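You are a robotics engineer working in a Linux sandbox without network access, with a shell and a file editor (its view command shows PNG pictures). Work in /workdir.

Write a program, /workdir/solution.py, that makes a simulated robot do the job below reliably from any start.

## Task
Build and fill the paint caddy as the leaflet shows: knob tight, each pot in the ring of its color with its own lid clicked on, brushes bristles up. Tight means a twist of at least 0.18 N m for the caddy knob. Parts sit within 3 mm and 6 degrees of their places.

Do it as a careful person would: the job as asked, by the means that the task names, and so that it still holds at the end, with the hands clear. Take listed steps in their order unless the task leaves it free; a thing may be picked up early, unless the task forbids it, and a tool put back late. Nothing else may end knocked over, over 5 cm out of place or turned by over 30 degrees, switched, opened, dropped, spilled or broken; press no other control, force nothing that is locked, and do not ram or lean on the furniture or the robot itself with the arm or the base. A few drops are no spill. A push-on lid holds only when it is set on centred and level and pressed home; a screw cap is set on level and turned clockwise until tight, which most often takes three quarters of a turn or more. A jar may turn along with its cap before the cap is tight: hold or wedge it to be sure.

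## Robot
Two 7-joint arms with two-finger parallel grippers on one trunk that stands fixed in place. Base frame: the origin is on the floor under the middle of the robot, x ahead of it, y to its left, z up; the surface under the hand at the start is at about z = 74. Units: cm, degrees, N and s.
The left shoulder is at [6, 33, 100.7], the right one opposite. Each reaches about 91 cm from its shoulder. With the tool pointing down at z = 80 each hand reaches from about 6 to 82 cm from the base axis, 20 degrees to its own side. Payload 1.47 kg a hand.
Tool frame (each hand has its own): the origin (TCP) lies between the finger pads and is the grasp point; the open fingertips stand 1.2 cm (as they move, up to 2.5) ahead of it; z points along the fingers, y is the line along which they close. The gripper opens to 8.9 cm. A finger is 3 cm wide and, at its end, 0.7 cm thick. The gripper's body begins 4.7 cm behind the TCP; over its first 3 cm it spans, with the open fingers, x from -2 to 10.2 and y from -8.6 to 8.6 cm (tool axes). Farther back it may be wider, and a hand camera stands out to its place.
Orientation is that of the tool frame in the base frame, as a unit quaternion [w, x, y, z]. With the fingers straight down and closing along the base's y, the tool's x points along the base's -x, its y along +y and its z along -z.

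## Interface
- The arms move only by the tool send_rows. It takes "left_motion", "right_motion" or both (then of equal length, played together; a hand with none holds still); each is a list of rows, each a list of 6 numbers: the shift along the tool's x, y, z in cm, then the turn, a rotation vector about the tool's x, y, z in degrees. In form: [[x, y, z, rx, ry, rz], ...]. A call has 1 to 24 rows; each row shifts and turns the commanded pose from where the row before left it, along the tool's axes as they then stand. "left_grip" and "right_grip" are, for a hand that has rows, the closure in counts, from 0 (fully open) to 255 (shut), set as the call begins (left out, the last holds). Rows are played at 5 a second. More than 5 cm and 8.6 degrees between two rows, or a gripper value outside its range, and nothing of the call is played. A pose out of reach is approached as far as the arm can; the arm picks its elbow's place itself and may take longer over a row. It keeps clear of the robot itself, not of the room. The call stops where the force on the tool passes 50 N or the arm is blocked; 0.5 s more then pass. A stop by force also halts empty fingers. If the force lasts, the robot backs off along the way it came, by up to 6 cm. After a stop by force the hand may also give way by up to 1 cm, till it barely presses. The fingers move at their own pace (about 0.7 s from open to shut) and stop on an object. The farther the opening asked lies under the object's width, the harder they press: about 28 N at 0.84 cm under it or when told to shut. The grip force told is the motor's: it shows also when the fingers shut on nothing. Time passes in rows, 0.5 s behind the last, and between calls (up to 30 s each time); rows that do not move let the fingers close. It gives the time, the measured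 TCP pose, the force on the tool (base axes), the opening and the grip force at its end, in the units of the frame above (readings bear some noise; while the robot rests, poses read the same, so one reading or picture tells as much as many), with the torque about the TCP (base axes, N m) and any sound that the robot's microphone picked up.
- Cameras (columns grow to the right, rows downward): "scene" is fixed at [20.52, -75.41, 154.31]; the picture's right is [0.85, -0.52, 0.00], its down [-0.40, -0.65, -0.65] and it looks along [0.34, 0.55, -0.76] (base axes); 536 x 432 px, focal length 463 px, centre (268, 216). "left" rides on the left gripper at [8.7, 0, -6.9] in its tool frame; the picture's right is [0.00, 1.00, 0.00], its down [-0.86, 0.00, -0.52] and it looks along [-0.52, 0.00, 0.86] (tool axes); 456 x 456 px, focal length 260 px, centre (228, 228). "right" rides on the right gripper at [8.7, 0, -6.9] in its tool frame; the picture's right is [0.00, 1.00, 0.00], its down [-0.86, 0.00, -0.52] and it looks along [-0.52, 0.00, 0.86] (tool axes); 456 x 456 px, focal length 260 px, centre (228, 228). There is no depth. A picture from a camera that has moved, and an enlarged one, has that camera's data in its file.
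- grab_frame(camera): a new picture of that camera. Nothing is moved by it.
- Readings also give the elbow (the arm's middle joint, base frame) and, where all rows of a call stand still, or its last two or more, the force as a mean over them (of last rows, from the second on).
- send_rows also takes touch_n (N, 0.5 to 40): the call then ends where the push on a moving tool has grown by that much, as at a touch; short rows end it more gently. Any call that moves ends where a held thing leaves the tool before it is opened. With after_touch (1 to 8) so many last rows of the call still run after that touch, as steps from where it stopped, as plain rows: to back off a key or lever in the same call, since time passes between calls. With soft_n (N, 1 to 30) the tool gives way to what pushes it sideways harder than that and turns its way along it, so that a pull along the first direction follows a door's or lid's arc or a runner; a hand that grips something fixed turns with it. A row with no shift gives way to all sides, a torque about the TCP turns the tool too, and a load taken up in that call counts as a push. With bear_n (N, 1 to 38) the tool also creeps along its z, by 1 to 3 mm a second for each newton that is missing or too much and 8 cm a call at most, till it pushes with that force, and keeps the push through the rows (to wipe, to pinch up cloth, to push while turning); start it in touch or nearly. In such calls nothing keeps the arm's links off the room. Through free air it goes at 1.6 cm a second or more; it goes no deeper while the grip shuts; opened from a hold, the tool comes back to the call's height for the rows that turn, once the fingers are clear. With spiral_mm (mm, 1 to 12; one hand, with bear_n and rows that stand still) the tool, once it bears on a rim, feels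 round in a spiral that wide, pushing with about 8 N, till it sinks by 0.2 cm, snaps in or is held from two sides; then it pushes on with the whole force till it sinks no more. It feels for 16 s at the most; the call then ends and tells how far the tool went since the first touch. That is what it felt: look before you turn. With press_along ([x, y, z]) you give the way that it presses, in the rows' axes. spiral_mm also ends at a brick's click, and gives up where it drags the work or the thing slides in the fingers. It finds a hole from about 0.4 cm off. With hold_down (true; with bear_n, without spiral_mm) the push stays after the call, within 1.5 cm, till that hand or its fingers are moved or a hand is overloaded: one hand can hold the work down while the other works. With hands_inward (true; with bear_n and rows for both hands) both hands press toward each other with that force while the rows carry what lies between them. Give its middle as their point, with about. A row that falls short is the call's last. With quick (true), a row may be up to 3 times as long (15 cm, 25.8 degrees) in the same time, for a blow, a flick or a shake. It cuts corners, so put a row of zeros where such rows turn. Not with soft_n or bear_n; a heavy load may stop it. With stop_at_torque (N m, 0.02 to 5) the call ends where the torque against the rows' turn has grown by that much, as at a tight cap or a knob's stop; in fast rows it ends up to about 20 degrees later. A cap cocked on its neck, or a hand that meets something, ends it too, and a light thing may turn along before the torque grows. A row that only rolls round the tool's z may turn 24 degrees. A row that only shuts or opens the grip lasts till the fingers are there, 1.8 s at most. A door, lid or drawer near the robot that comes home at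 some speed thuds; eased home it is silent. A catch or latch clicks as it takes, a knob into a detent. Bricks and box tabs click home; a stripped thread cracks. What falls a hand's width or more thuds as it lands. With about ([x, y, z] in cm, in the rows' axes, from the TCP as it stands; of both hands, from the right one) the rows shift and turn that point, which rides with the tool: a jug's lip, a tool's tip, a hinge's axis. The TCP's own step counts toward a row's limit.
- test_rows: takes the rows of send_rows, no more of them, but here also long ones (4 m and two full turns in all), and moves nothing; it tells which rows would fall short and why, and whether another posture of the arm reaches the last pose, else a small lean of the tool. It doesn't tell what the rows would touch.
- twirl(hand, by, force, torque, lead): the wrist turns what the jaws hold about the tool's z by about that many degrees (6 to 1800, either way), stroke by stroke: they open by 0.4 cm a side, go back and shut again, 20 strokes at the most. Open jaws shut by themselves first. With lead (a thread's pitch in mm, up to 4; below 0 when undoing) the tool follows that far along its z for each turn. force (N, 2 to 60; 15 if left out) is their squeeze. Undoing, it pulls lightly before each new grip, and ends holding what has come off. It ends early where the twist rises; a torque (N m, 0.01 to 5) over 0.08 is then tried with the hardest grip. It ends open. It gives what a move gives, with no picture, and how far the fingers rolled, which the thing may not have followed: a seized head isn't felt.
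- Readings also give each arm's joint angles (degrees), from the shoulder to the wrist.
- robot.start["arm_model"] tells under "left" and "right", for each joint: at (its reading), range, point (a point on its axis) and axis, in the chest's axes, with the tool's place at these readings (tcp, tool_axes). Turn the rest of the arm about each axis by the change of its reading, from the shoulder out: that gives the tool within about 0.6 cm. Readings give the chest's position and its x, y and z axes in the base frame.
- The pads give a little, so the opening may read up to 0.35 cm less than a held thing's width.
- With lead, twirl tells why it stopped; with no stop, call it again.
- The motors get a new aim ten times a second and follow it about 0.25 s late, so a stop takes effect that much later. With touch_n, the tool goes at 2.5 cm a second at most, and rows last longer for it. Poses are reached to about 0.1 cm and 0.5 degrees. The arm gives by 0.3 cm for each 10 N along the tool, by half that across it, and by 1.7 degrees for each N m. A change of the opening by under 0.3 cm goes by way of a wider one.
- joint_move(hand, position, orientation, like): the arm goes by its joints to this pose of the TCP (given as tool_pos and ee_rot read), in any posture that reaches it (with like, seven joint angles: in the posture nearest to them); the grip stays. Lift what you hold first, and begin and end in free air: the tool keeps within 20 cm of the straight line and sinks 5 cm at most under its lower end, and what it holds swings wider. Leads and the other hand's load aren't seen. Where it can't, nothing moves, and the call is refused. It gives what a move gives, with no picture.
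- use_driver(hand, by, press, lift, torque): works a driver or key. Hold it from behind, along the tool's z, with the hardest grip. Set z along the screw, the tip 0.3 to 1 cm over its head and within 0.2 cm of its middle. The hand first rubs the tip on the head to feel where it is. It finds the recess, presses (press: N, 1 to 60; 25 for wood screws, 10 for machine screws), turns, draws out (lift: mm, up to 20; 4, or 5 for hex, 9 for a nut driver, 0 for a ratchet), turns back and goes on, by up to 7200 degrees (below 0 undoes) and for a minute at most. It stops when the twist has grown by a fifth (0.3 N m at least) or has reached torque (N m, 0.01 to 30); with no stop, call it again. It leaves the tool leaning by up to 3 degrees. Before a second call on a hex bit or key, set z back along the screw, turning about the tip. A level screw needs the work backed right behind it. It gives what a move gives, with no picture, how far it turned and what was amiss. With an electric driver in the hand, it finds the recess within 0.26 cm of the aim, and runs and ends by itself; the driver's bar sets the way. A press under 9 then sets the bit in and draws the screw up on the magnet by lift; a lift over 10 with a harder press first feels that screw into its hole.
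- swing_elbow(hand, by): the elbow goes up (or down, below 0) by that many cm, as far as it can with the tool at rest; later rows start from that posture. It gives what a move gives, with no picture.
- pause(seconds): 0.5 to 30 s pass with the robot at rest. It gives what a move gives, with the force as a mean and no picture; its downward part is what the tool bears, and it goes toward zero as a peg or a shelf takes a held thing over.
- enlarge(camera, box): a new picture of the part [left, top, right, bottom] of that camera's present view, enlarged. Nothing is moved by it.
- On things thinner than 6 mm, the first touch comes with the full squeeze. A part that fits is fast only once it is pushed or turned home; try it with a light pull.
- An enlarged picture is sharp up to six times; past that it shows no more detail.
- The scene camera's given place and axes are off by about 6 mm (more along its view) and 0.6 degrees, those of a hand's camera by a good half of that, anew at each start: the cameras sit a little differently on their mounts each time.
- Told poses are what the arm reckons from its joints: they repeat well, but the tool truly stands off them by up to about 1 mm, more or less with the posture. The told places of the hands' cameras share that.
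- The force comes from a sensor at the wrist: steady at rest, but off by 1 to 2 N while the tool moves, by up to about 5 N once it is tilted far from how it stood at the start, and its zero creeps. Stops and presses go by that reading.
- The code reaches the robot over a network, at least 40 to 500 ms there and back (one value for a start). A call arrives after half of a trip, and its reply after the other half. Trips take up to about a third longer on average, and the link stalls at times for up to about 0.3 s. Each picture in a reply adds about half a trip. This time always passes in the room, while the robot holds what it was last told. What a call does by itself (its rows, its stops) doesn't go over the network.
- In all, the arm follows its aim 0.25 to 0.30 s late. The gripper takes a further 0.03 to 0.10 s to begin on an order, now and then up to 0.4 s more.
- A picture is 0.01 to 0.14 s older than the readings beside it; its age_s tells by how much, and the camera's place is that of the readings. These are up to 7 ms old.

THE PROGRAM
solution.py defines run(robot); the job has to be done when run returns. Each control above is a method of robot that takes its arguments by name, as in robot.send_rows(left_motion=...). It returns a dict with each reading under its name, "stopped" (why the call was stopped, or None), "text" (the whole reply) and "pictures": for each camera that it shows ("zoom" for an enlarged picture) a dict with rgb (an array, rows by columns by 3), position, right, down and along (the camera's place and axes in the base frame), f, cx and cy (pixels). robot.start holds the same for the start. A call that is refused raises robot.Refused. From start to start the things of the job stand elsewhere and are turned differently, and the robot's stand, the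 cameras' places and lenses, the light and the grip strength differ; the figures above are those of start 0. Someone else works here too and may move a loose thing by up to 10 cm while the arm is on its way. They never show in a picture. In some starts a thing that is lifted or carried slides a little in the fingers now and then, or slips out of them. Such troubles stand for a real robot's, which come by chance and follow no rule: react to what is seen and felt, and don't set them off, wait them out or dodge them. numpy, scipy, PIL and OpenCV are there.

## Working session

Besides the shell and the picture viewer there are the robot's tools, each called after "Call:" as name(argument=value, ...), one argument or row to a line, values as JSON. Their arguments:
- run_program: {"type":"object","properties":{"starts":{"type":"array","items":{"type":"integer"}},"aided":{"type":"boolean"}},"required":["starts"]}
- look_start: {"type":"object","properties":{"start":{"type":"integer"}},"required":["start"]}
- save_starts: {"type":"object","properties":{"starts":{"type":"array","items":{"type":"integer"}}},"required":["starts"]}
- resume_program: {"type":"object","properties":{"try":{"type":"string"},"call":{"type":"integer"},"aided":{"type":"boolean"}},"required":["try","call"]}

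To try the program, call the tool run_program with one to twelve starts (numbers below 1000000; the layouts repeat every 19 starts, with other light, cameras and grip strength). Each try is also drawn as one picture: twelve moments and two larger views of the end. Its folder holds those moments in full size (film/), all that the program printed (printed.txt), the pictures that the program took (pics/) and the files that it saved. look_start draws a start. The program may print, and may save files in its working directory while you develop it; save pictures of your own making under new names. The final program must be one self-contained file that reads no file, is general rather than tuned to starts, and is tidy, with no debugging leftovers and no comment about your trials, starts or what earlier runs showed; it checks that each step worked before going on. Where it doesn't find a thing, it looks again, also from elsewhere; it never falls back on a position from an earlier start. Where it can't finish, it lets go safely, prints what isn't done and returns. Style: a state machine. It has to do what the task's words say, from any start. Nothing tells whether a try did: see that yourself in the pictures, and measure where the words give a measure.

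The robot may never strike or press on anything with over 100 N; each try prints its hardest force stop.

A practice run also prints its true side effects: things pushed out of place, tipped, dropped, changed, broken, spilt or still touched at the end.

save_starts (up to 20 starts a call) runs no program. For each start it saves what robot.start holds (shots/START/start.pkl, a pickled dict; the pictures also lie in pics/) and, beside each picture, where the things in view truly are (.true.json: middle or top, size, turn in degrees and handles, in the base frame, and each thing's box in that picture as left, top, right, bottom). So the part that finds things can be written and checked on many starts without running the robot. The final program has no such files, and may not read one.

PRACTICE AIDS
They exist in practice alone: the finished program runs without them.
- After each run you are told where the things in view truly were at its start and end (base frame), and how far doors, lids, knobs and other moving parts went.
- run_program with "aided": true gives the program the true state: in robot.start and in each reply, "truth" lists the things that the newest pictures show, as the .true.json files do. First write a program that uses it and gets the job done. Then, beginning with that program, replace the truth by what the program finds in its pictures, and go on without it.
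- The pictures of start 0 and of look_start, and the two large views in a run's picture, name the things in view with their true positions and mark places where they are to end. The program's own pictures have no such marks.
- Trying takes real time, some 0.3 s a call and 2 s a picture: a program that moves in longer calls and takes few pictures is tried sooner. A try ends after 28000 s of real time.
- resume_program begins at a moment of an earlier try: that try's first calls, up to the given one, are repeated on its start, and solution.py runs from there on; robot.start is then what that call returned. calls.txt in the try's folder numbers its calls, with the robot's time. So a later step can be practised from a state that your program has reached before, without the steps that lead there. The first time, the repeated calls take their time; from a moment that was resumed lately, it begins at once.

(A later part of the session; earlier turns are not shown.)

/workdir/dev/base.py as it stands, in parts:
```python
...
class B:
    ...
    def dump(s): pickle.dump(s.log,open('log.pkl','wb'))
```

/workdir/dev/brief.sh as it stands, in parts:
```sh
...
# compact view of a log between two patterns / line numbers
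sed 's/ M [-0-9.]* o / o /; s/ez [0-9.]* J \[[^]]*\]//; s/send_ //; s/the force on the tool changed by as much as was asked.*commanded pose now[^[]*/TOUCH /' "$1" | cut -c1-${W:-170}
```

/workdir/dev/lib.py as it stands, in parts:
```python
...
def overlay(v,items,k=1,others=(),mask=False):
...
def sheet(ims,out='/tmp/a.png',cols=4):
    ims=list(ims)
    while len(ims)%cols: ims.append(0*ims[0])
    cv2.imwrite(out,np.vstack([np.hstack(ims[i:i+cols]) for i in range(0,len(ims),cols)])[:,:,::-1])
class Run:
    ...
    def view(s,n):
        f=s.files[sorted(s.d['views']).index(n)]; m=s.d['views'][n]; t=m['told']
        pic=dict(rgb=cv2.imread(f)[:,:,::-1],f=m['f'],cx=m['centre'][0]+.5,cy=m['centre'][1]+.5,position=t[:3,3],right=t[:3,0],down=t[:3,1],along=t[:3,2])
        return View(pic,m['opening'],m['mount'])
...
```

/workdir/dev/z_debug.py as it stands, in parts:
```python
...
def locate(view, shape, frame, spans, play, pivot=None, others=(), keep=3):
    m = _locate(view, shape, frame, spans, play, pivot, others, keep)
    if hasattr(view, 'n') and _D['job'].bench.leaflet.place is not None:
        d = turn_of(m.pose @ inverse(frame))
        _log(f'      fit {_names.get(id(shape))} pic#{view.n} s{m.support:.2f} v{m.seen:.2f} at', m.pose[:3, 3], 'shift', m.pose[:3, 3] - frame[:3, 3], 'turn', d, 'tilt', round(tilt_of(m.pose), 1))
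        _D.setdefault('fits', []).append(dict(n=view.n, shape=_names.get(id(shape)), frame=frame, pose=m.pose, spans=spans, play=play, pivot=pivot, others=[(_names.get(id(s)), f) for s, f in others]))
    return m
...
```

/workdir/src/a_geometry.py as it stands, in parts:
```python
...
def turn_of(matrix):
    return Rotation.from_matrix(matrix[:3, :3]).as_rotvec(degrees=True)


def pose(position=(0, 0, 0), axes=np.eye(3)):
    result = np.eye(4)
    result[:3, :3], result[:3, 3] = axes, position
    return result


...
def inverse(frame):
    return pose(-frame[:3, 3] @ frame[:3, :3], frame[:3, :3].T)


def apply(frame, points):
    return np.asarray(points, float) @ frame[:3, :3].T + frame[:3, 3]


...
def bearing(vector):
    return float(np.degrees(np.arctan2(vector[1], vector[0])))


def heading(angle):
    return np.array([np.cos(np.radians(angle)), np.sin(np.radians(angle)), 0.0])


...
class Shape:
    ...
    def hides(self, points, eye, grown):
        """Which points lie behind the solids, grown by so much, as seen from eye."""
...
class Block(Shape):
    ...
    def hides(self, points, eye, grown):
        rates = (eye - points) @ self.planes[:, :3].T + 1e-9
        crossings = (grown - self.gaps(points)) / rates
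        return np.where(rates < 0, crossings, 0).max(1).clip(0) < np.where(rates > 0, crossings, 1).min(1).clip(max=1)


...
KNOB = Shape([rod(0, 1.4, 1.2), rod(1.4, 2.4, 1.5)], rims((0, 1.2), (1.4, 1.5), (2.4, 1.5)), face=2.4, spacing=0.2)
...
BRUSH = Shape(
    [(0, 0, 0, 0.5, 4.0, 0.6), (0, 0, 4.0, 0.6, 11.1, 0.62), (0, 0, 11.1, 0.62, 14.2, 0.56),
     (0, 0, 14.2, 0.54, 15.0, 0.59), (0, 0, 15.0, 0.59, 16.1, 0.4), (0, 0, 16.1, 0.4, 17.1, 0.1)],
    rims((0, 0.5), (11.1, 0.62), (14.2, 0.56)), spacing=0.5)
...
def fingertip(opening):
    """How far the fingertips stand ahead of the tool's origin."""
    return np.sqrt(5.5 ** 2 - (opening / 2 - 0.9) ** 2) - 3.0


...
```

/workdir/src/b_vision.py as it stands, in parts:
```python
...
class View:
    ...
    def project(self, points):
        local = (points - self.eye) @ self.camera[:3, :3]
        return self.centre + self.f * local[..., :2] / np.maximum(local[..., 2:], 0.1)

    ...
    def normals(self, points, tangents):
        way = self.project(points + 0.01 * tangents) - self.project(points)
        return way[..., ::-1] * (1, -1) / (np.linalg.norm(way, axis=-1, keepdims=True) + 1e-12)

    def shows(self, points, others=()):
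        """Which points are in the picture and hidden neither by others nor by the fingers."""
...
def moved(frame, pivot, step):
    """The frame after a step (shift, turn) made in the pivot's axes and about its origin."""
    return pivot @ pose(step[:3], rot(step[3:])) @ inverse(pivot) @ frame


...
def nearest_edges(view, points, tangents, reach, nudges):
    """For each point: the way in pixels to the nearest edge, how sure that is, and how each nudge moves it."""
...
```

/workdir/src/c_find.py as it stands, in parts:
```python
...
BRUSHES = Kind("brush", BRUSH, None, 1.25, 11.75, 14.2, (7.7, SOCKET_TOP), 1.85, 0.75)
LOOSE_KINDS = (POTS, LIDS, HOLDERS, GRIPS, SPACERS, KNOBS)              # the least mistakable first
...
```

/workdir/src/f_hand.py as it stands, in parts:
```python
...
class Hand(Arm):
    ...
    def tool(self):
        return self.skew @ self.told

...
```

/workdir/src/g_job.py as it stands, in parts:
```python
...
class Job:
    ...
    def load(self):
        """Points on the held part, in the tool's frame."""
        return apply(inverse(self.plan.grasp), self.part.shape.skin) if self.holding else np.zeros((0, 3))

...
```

View /tmp/a.png

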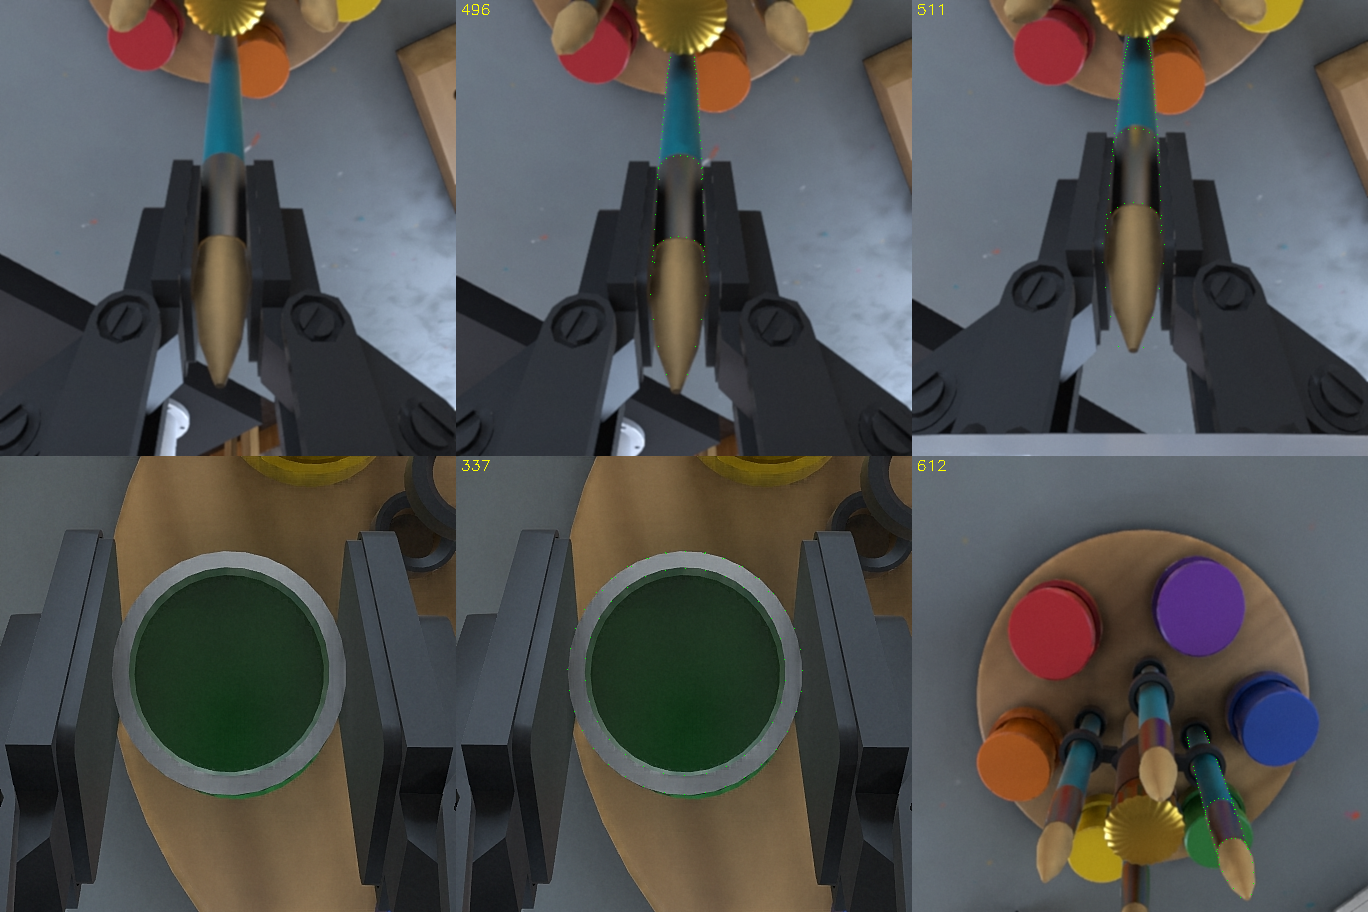

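```bash
cd /workdir && cat > dev/k1.py <<'EOF'
exec(open('/workdir/dev/lib.py').read())
ims=[]
for name in ['017_start25','017_start30','017_start16']:
    r=Run(name); F=[f for f in r.d['fits'] if f['shape']=='KNOB']
    ns=[f['n'] for f in F]; print(name,ns)
    for f in (F[1],F[2],F[4]):
        v=r.view(f['n']); ims.append(overlay(v,[(KNOB,f['pose'])]))
sheet(ims,cols=3)
EOF
python3 dev/k1.py
```

```text
017_start25 [140, 142, 148, 151, 160]
017_start30 [135, 137, 142, 145, 154, 612, 615, 618, 631, 634, 638]
017_start16 [125, 127, 133, 136, 145, 496, 500, 503]
```

View /tmp/a.png

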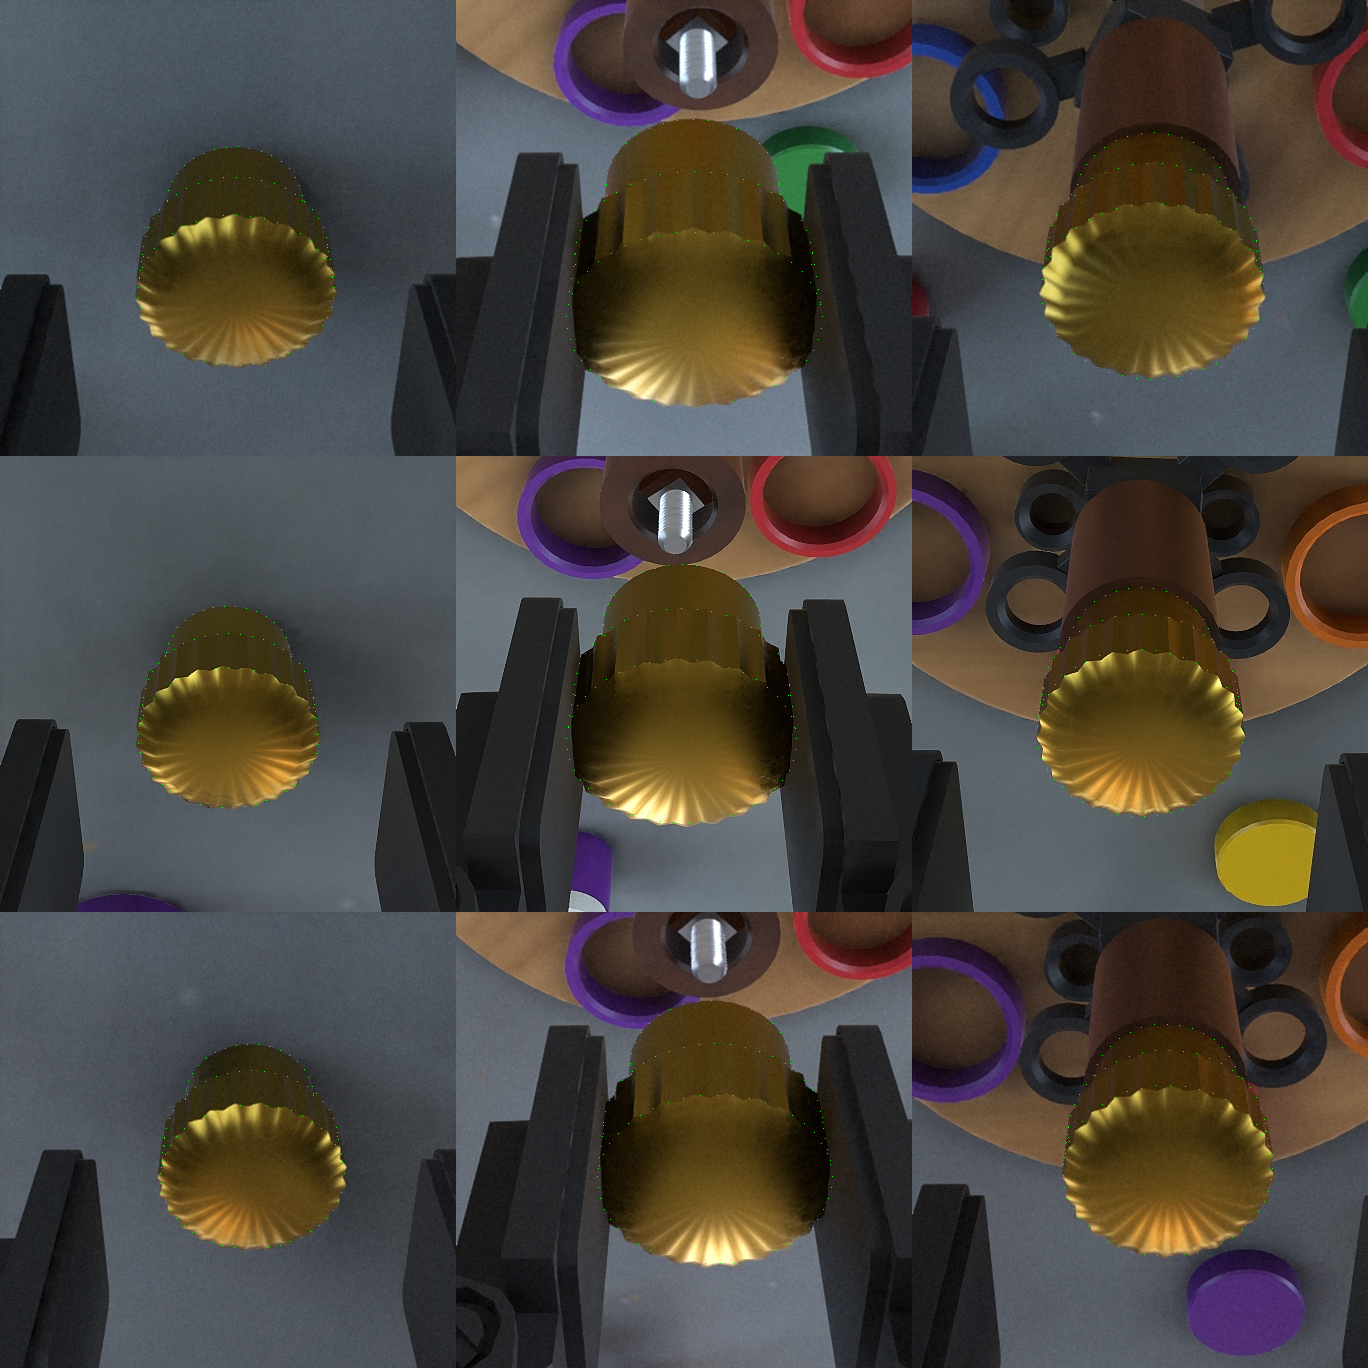

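```bash
cd /workdir && cat > dev/h1.py <<'EOF'
exec(open('/workdir/dev/lib.py').read())
import re
KS={k.shape:k for k in (*LOOSE_KINDS,BRUSHES)}
def hyps(v,shape,frame,others):
    pivot=v.tool@pose(Z*(fingertip(KS[shape].width)-0.7))
    out=[]
    for shift,swing in ((0.3,0),(1.6,0),(0.6,9),(1.6,40)):
        out.append(locate(v,shape,frame,(shift,0,shift,0,swing,0),(0.3,0.1,0.3,0.3,3*bool(swing),0),pivot,others))
    return out,pivot
res=[]
for name in sys.argv[2:]:
    r=Run(name); prev=None
    for f in r.d['fits']:
        if 'spans' not in f: continue
        hold=f['spans'][:3]==(0.6,0,0.6)
        first=hold and prev is not None and prev['spans'][:2]==(0.8,0.8) and prev['shape']!='BASE'
        if f['shape']!='BASE' or not hold: pass
        if first:
            v=r.view(f['n']); shape=globals()[f['shape']]; O=[(globals()[a],b) for a,b in f['others']]
            lean=bearing((-(inverse(f['frame'])@v.tool)[2,2],(inverse(f['frame'])@v.tool)[0,2]))
            row=dict(run=name,n=f['n'],shape=f['shape'],lean=lean)
            for deg in (0,5,-12):
                pivot=v.tool@pose(Z*(fingertip(KS[shape].width)-0.7))
                fr=moved(f['frame'],pivot,np.array([0,0,0,0,deg,0.]))
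                H,_=hyps(v,shape,fr,O)
                row[deg]=[(m.support,m.seen,(inverse(v.tool)@m.pose)[:3,3]-(inverse(v.tool)@f['frame'])[:3,3],turn_of(inverse(v.tool)@m.pose@inverse(f['frame'])@v.tool)[1]) for m in H]
            res.append(row)
        prev=f
pickle.dump(res,open(sys.argv[1],'wb'))
EOF
export OMP_NUM_THREADS=1; (python3 dev/h1.py /tmp/h1a.pkl 017_start25 017_start30 015_start21 &  python3 dev/h1.py /tmp/h1b.pkl 017_start16 017_start18 015_start19; wait); python3 - <<'EOF'
import pickle,numpy as np
R=pickle.load(open('/tmp/h1a.pkl','rb'))+pickle.load(open('/tmp/h1b.pkl','rb'))
np.set_printoptions(precision=2,suppress=True,linewidth=200)
for sh in ('SPACER','HOLDER','GRIP','KNOB','POT','LID','BRUSH'):
    rr=[r for r in R if r['shape']==sh]
    print(sh,len(rr),'min sup',round(min(max(h[0] for h in r[0][:2]) for r in rr),2))
    for deg in (0,5,-12):
        g=np.array([max(h[0] for h in r[deg][2:])-max(h[0] for h in r[deg][:2]) for r in rr])
        e=np.array([max(r[deg][2:],key=lambda h:h[0])[3] for r in rr])
        print('   ',deg,'gain pct',np.percentile(g,[0,10,50,90,100]),'swung err',np.percentile(e,[0,10,50,90,100]))
    print('    slid gain',np.percentile([r[0][1][0]-r[0][0][0] for r in rr],[0,10,50,90,100]),'dx',np.percentile([r[0][0][2][0] for r in rr],[0,10,50,90,100]),'dz',np.percentile([r[0][0][2][2] for r in rr],[0,10,50,90,100]))
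EOF
```

```text
SPACER 6 min sup 0.76
    0 gain pct [-0.   -0.   -0.    0.01  0.01] swung err [-0.13  0.01  0.34  0.55  0.56]
    5 gain pct [0.2  0.21 0.24 0.26 0.27] swung err [-0.1   0.03  0.34  0.56  0.57]
    -12 gain pct [-0.05  0.14  0.34  0.4   0.43] swung err [-3.52 -2.25  0.18  0.46  0.54]
    slid gain [-0. -0. -0.  0.  0.] dx [-0.06 -0.06 -0.01  0.03  0.03] dz [0.02 0.02 0.05 0.1  0.11]
HOLDER 6 min sup 0.71
    0 gain pct [0.   0.   0.   0.01 0.01] swung err [0.2  0.21 0.33 0.91 1.01]
    5 gain pct [0.03 0.03 0.04 0.06 0.06] swung err [0.16 0.18 0.6  1.29 1.52]
    -12 gain pct [0.14 0.15 0.17 0.19 0.19] swung err [0.5  0.52 0.65 1.09 1.17]
    slid gain [-0. -0.  0.  0.  0.] dx [-0.04 -0.03  0.01  0.03  0.04] dz [-0.07 -0.06 -0.03  0.08  0.09]
GRIP 7 min sup 0.76
    0 gain pct [-0.02 -0.01  0.    0.01  0.01] swung err [-0.34 -0.09  0.51  0.56  0.61]
    5 gain pct [0.15 0.17 0.2  0.27 0.31] swung err [-0.35 -0.09  0.51  0.56  0.59]
    -12 gain pct [0.26 0.3  0.36 0.42 0.45] swung err [-0.5  -0.16  0.48  0.56  0.59]
    slid gain [-0. -0. -0.  0.  0.] dx [-0.09 -0.09 -0.07  0.05  0.07] dz [-0.05 -0.03  0.04  0.12  0.17]
KNOB 7 min sup 0.56
    0 gain pct [-0.01 -0.01  0.    0.01  0.01] swung err [-0.12 -0.1   0.37  0.57  0.58]
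    5 gain pct [0.05 0.06 0.12 0.16 0.17] swung err [-0.85 -0.45  0.11  0.64  0.7 ]
    -12 gain pct [0.01 0.04 0.14 0.2  0.23] swung err [-2.81 -2.03 -0.94 -0.2  -0.11]
    slid gain [0.   0.   0.   0.01 0.01] dx [-0.06 -0.06 -0.03  0.02  0.03] dz [-0.04 -0.04  0.03  0.1   0.12]
POT 39 min sup 0.75
    0 gain pct [-0.01 -0.    0.    0.01  0.01] swung err [-0.55 -0.37  0.02  0.3   0.51]
    5 gain pct [-0.    0.22  0.27  0.3   0.32] swung err [-0.56 -0.37  0.02  0.37  4.96]
    -12 gain pct [0.2  0.26 0.3  0.35 0.38] swung err [-5.2  -0.44 -0.    0.3   0.51]
    slid gain [-0.   -0.    0.    0.    0.51] dx [-0.08 -0.05  0.    0.05  0.26] dz [-0.08 -0.06 -0.01  0.07  0.44]
LID 35 min sup 0.77
    0 gain pct [-0.01 -0.    0.    0.02  0.05] swung err [-1.66 -0.73 -0.32  0.02  0.14]
    5 gain pct [0.1  0.22 0.27 0.3  0.34] swung err [-18.33  -0.81  -0.36  -0.07   0.08]
    -12 gain pct [-0.02  0.24  0.29  0.34  0.4 ] swung err [-21.01  -1.68  -0.5   -0.21   0.01]
    slid gain [-0.   -0.    0.    0.    0.01] dx [-0.12 -0.05  0.02  0.06  0.1 ] dz [-0.16 -0.07 -0.01  0.08  0.15]
BRUSH 22 min sup 0.82
    0 gain pct [-0.04 -0.02  0.    0.02  0.06] swung err [-3.45 -1.82 -0.44  0.24  0.38]
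    5 gain pct [0.01 0.03 0.09 0.15 0.18] swung err [-3.26 -1.39 -0.22  1.03  2.39]
    -12 gain pct [-0.01  0.06  0.1   0.13  0.15] swung err [-4.48 -3.79 -2.08 -0.32  1.54]
    slid gain [-0.04 -0.01 -0.    0.    0.06] dx [-0.26 -0.23 -0.02  0.11  0.22] dz [-0.25 -0.21  0.03  0.23  0.27]
```

```bash
cd /workdir && python3 - <<'EOF'
import pickle,numpy as np
R=pickle.load(open('/tmp/h1a.pkl','rb'))+pickle.load(open('/tmp/h1b.pkl','rb'))
np.set_printoptions(precision=2,suppress=True,linewidth=200)
for r in R:
    if r['shape']=='BRUSH': print(r['run'][4:],r['n'],round(r['lean']),*[f"| s{h[0]:.2f} v{h[1]:.2f} {h[2][[0,2]]} {h[3]:.1f}" for h in r[0][:3]])
print([(r['run'],r['n'],round(r['lean']),r[0][0][2]) for r in R if r['shape']=='POT' and abs(r[0][0][2][0])>.1])
EOF
cat > /tmp/b.py <<'EOF'
exec(open('/workdir/dev/lib.py').read())
ims=[]
for name,n in (('017_start16',413),('017_start18',425),('017_start30',539)):
    r=Run(name); F=[f for f in r.d['fits'] if f['shape']=='BRUSH' and f.get('spans',(0,))[0]==0.6]
    f=F[0]; v=r.view(f['n']); im=overlay(v,[(BRUSH,f['pose'])],3); c=int(v.project(f['pose'][:3,3])[0]*3)
    ims.append(im[:,c-220:c+220])
sheet(ims,cols=3)
EOF
python3 /tmp/b.py
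```

```text
start30 537 10 | s0.85 v1.00 [-0.01 -0.03] -0.0 | s0.85 v1.00 [-0.08  0.03] -0.0 | s0.87 v1.00 [ 0.04 -0.2 ] -0.4
start30 558 0 | s0.89 v1.00 [ 0.03 -0.01] 0.0 | s0.89 v1.00 [ 0.03 -0.01] 0.0 | s0.89 v1.00 [ 0.03 -0.02] -0.1
start30 579 0 | s0.88 v0.89 [-0.13  0.21] 0.0 | s0.87 v0.90 [-0.17  0.25] 0.0 | s0.88 v0.88 [-0.04  0.1 ] 0.1
start30 599 0 | s0.83 v0.89 [-0.12  0.07] 0.0 | s0.83 v0.89 [-0.11  0.06] 0.0 | s0.84 v1.00 [-0.67 -0.27] -3.5
start21 525 0 | s0.86 v1.00 [-0.23  0.23] -0.0 | s0.86 v1.00 [-0.23  0.23] -0.0 | s0.88 v1.00 [-0.17 -0.02] -0.9
start21 546 0 | s0.87 v1.00 [ 0.12 -0.15] -0.0 | s0.87 v1.00 [ 0.12 -0.15] -0.0 | s0.88 v1.00 [ 0.1  -0.18] -0.2
start21 567 0 | s0.91 v0.89 [-0.13  0.23] 0.0 | s0.90 v0.89 [-0.15  0.25] 0.0 | s0.91 v0.91 [-0.19  0.18] -0.4
start21 587 0 | s0.86 v0.84 [-0.26  0.27] -0.0 | s0.86 v0.84 [-0.26  0.27] -0.0 | s0.86 v0.84 [-0.29  0.25] -0.2
start16 411 10 | s0.88 v1.00 [-0.08  0.09] -0.0 | s0.87 v1.00 [-0.13  0.14] -0.0 | s0.88 v1.00 [-0.04 -0.  ] -0.2
start16 432 0 | s0.92 v1.00 [ 0.12 -0.21] 0.0 | s0.92 v1.00 [ 0.12 -0.21] -0.0 | s0.91 v1.00 [ 0.13 -0.17] 0.3
start16 453 0 | s0.90 v0.85 [ 0.05 -0.04] 0.0 | s0.90 v0.86 [-0.02  0.08] 0.0 | s0.87 v0.94 [-0.49 -0.43] -3.8
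start16 473 0 | s0.87 v0.85 [-0.03  0.  ] 0.0 | s0.87 v0.85 [-0.03  0.  ] 0.0 | s0.85 v0.91 [-0.27 -0.21] -1.8
start18 412 10 | s0.88 v1.00 [0.03 0.05] -0.0 | s0.88 v1.00 [0.03 0.07] 0.0 | s0.88 v1.00 [0.03 0.05] -0.0
start18 451 0 | s0.83 v1.00 [0.01 0.01] 0.0 | s0.83 v1.00 [0.01 0.01] 0.0 | s0.89 v1.00 [-0.05 -0.13] -0.9
start18 473 0 | s0.86 v0.89 [-0.13  0.17] 0.0 | s0.86 v0.89 [-0.13  0.17] 0.0 | s0.85 v0.93 [-0.37 -0.01] -1.7
start18 493 0 | s0.84 v0.92 [-0.23  0.23] -0.0 | s0.83 v0.92 [-0.21  0.21] -0.0 | s0.82 v0.92 [-0.17  0.23] 0.3
start18 639 0 | s0.76 v0.87 [ 0.07 -0.07] -0.0 | s0.82 v0.84 [ 0.37 -0.52] -0.0 | s0.80 v0.87 [ 0.24 -0.58] -0.8
start18 684 0 | s0.87 v0.89 [ 0.22 -0.25] -0.0 | s0.87 v0.88 [ 0.29 -0.34] -0.0 | s0.88 v0.89 [ 0.08 -0.27] -0.6
start19 407 0 | s0.87 v1.00 [-0.21  0.26] 0.0 | s0.87 v1.00 [-0.18  0.22] 0.0 | s0.89 v1.00 [-0.12 -0.05] -0.9
start19 429 0 | s0.91 v1.00 [ 0.02 -0.22] 0.0 | s0.90 v1.00 [ 0.02 -0.22] 0.0 | s0.91 v1.00 [ 0.01 -0.26] -0.2
start19 450 0 | s0.91 v0.86 [ 0.03 -0.  ] -0.0 | s0.87 v0.88 [-0.08  0.13] -0.0 | s0.88 v0.87 [-0.06  0.13] 0.1
start19 470 0 | s0.87 v0.84 [-0.02  0.08] -0.0 | s0.86 v0.86 [-0.11  0.2 ] -0.0 | s0.85 v0.88 [-0.17  0.09] -0.7
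[('015_start21', 264, 0, array([ 0.26, -0.01,  0.31])), ('015_start21', 326, 10, array([ 0.14,  0.04, -0.02]))]
```

View /tmp/a.png

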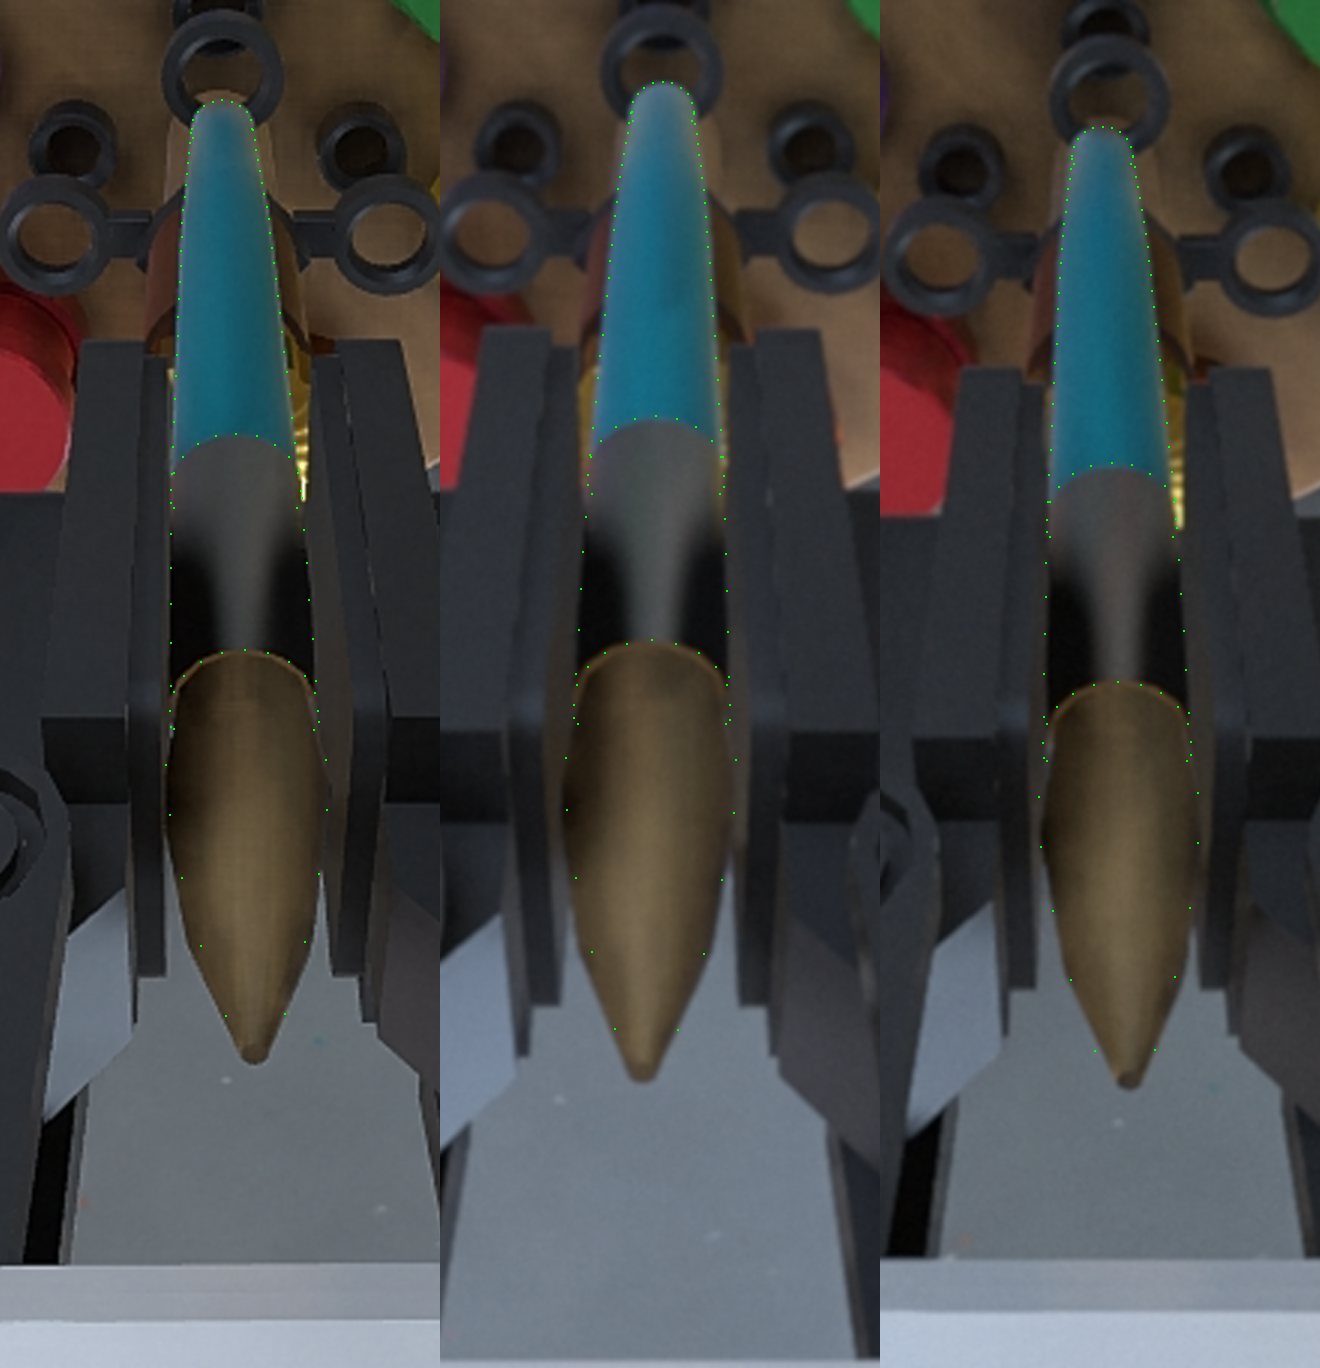

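```bash
cd /workdir && cat > dev/b2.py <<'EOF'
exec(open('/workdir/dev/lib.py').read())
from collections import defaultdict
G=defaultdict(list)
for name in ['017_start16','017_start18','017_start30']:
    r=Run(name)
    for f in r.d['fits']:
        if f['shape']!='BRUSH' or 'spans' in f: continue
        v=r.view(f['n']); O=[(globals()[a],b) for a,b in f['others']]; fr=f['frame']
        close=np.linalg.norm(v.eye-apply(fr,Z*12))<17.5
        def rec(key,P,T,D):
            P,T,D=apply(fr,P),T@fr[:3,:3].T,D@fr[:3,:3].T
            ok=v.shows(P,O)&~BRUSH.hides(apply(inverse(fr),P),apply(inverse(fr),v.eye),-.04)
            if ok.sum()<2: return
            P,T,D=P[ok],T[ok],D[ok]
            g,t,_=nearest_edges(v,P,T,6,[np.eye(4)]); n=v.normals(P,T); s=((v.project(P+.01*D)-v.project(P))*n).sum(1)/.01
            k=(t>.6)&(abs(s)>3)
            if k.sum()>1: G[key,close].append(np.mean(g[k]/s[k]) if key[0]=='r' else np.median(g[k]/s[k]))
        e=apply(inverse(fr),v.eye); b=bearing(e); 
        for z,rad in ((11.1,.62),(14.2,.56)):
            out=np.array([heading(b+a) for a in range(-40,41,10)]); rec(('z',z),Z*z+rad*out,np.cross(Z,out),np.tile(Z,(9,1)))
        for x,y,z0,r0,z1,r1 in BRUSH.solids:
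            sw=np.degrees(np.arccos(min(max(r0,r1)/np.hypot(*e[:2]),1)))
            for lo,hi in ((0.1,.5),(.5,.9)):
                P,T,D=[],[],[]
                for side in (heading(b+sw),heading(b-sw)):
                    a,c=Z*z0+r0*side,Z*z1+r1*side
                    for t in np.linspace(lo,hi,4): P.append(a+t*(c-a)); T.append((c-a)/np.linalg.norm(c-a)); D.append(side)
                rec(('r',round(z0+(lo+hi)/2*(z1-z0),1)),np.array(P),np.array(T),np.array(D))
for k in sorted(G): print(k,len(G[k]),np.percentile(G[k],[20,50,80]).round(3))
EOF
python3 dev/b2.py; awk '$1>994 && $1<1040' runs/017_start18/log.txt | grep -E "touch_n|hold:" | sed 's/ M [-0-9.]* o / o /; s/ez .*//' | cut -c1-150
```

```text
(('r', np.float64(1.2)), np.False_) 19 [0.03 0.05 0.07]
(('r', np.float64(1.2)), np.True_) 1 [0.08 0.08 0.08]
(('r', np.float64(2.8)), np.False_) 15 [0.03 0.05 0.06]
(('r', np.float64(6.1)), np.False_) 35 [0.02 0.04 0.05]
(('r', np.float64(6.1)), np.True_) 7 [0.03 0.04 0.05]
(('r', np.float64(9.0)), np.False_) 47 [-0.01  0.01  0.02]
(('r', np.float64(9.0)), np.True_) 7 [0.01 0.02 0.02]
(('r', np.float64(12.0)), np.False_) 52 [-0.01  0.01  0.04]
(('r', np.float64(12.0)), np.True_) 7 [0.01 0.02 0.03]
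(('r', np.float64(13.3)), np.False_) 52 [-0.01  0.    0.02]
(('r', np.float64(13.3)), np.True_) 7 [-0.03 -0.01  0.01]
(('r', np.float64(14.4)), np.False_) 48 [-0.01  0.01  0.03]
(('r', np.float64(14.4)), np.True_) 7 [0.01 0.01 0.03]
(('r', np.float64(14.8)), np.False_) 44 [-0.    0.02  0.03]
(('r', np.float64(14.8)), np.True_) 7 [0.01 0.02 0.03]
(('r', np.float64(15.3)), np.False_) 42 [0.03 0.04 0.06]
(('r', np.float64(15.3)), np.True_) 7 [0.01 0.05 0.06]
(('r', np.float64(15.8)), np.False_) 42 [0.02 0.05 0.07]
(('r', np.float64(15.8)), np.True_) 7 [0.01 0.06 0.06]
(('r', np.float64(16.4)), np.False_) 40 [0.03 0.06 0.09]
(('r', np.float64(16.4)), np.True_) 7 [0.03 0.04 0.08]
(('r', np.float64(16.8)), np.False_) 40 [-0.    0.02  0.05]
(('r', np.float64(16.8)), np.True_) 7 [0.01 0.04 0.05]
(('z', 11.1), np.False_) 45 [-0.17 -0.01  0.12]
(('z', 11.1), np.True_) 7 [-0.07  0.07  0.29]
(('z', 14.2), np.False_) 48 [-0.14 -0.02  0.11]
(('z', 14.2), np.True_) 7 [-0.06  0.07  0.27]
 995.0       hold: origin in tool [-2.65  0.02 13.92] change [ 0.15  0.01 -0.32] turn [-0.04 -0.65 -0.  ] True
1003.9    #418 send_ r 24 {'touch_n': 4} p [61.38, 4.81, 90.55] F [0.4, -0.6, -0.2] o 1.28 
1006.1    #419 send_ r 9 {'touch_n': 4} p [61.41, 4.81, 90.34] F [0.5, -0.3, 0.5] o 1.28 
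1008.1       hold: origin in tool [-2.56  0.03 13.9 ] change [ 0.1   0.01 -0.02] turn [-0.07  0.31  0.  ] True
1011.2       hold: origin in tool [-2.58  0.04 13.9 ] change [-0.02  0.01  0.01] turn [-0.03 -0.05  0.  ] True
1020.1    #427 send_ r 24 {'touch_n': 4} p [61.4, 4.78, 90.54] F [0.1, -0.3, 0.1] o 1.28 
1022.5    #428 send_ r 9 {'touch_n': 4} p [61.39, 4.8, 90.33] F [0.8, -0.6, 0.7] o 1.28 
1024.5       hold: origin in tool [-2.63 -0.   14.14] change [-0.05 -0.04  0.23] turn [ 0.19  0.74 -0.  ] True
1027.6       hold: origin in tool [-2.6  -0.02 14.07] change [ 0.03 -0.02 -0.06] turn [ 0.06 -0.14  0.  ] True
1036.5    #436 send_ r 24 {'touch_n': 4} p [61.57, 5.0, 90.74] F [0.2, -0.7, 0.1] o 1.28 
1038.9    #437 send_ r 9 {'touch_n': 4} p [61.59, 5.04, 90.32] F [0.6, -0.6, 0.3] o 1.28 
```

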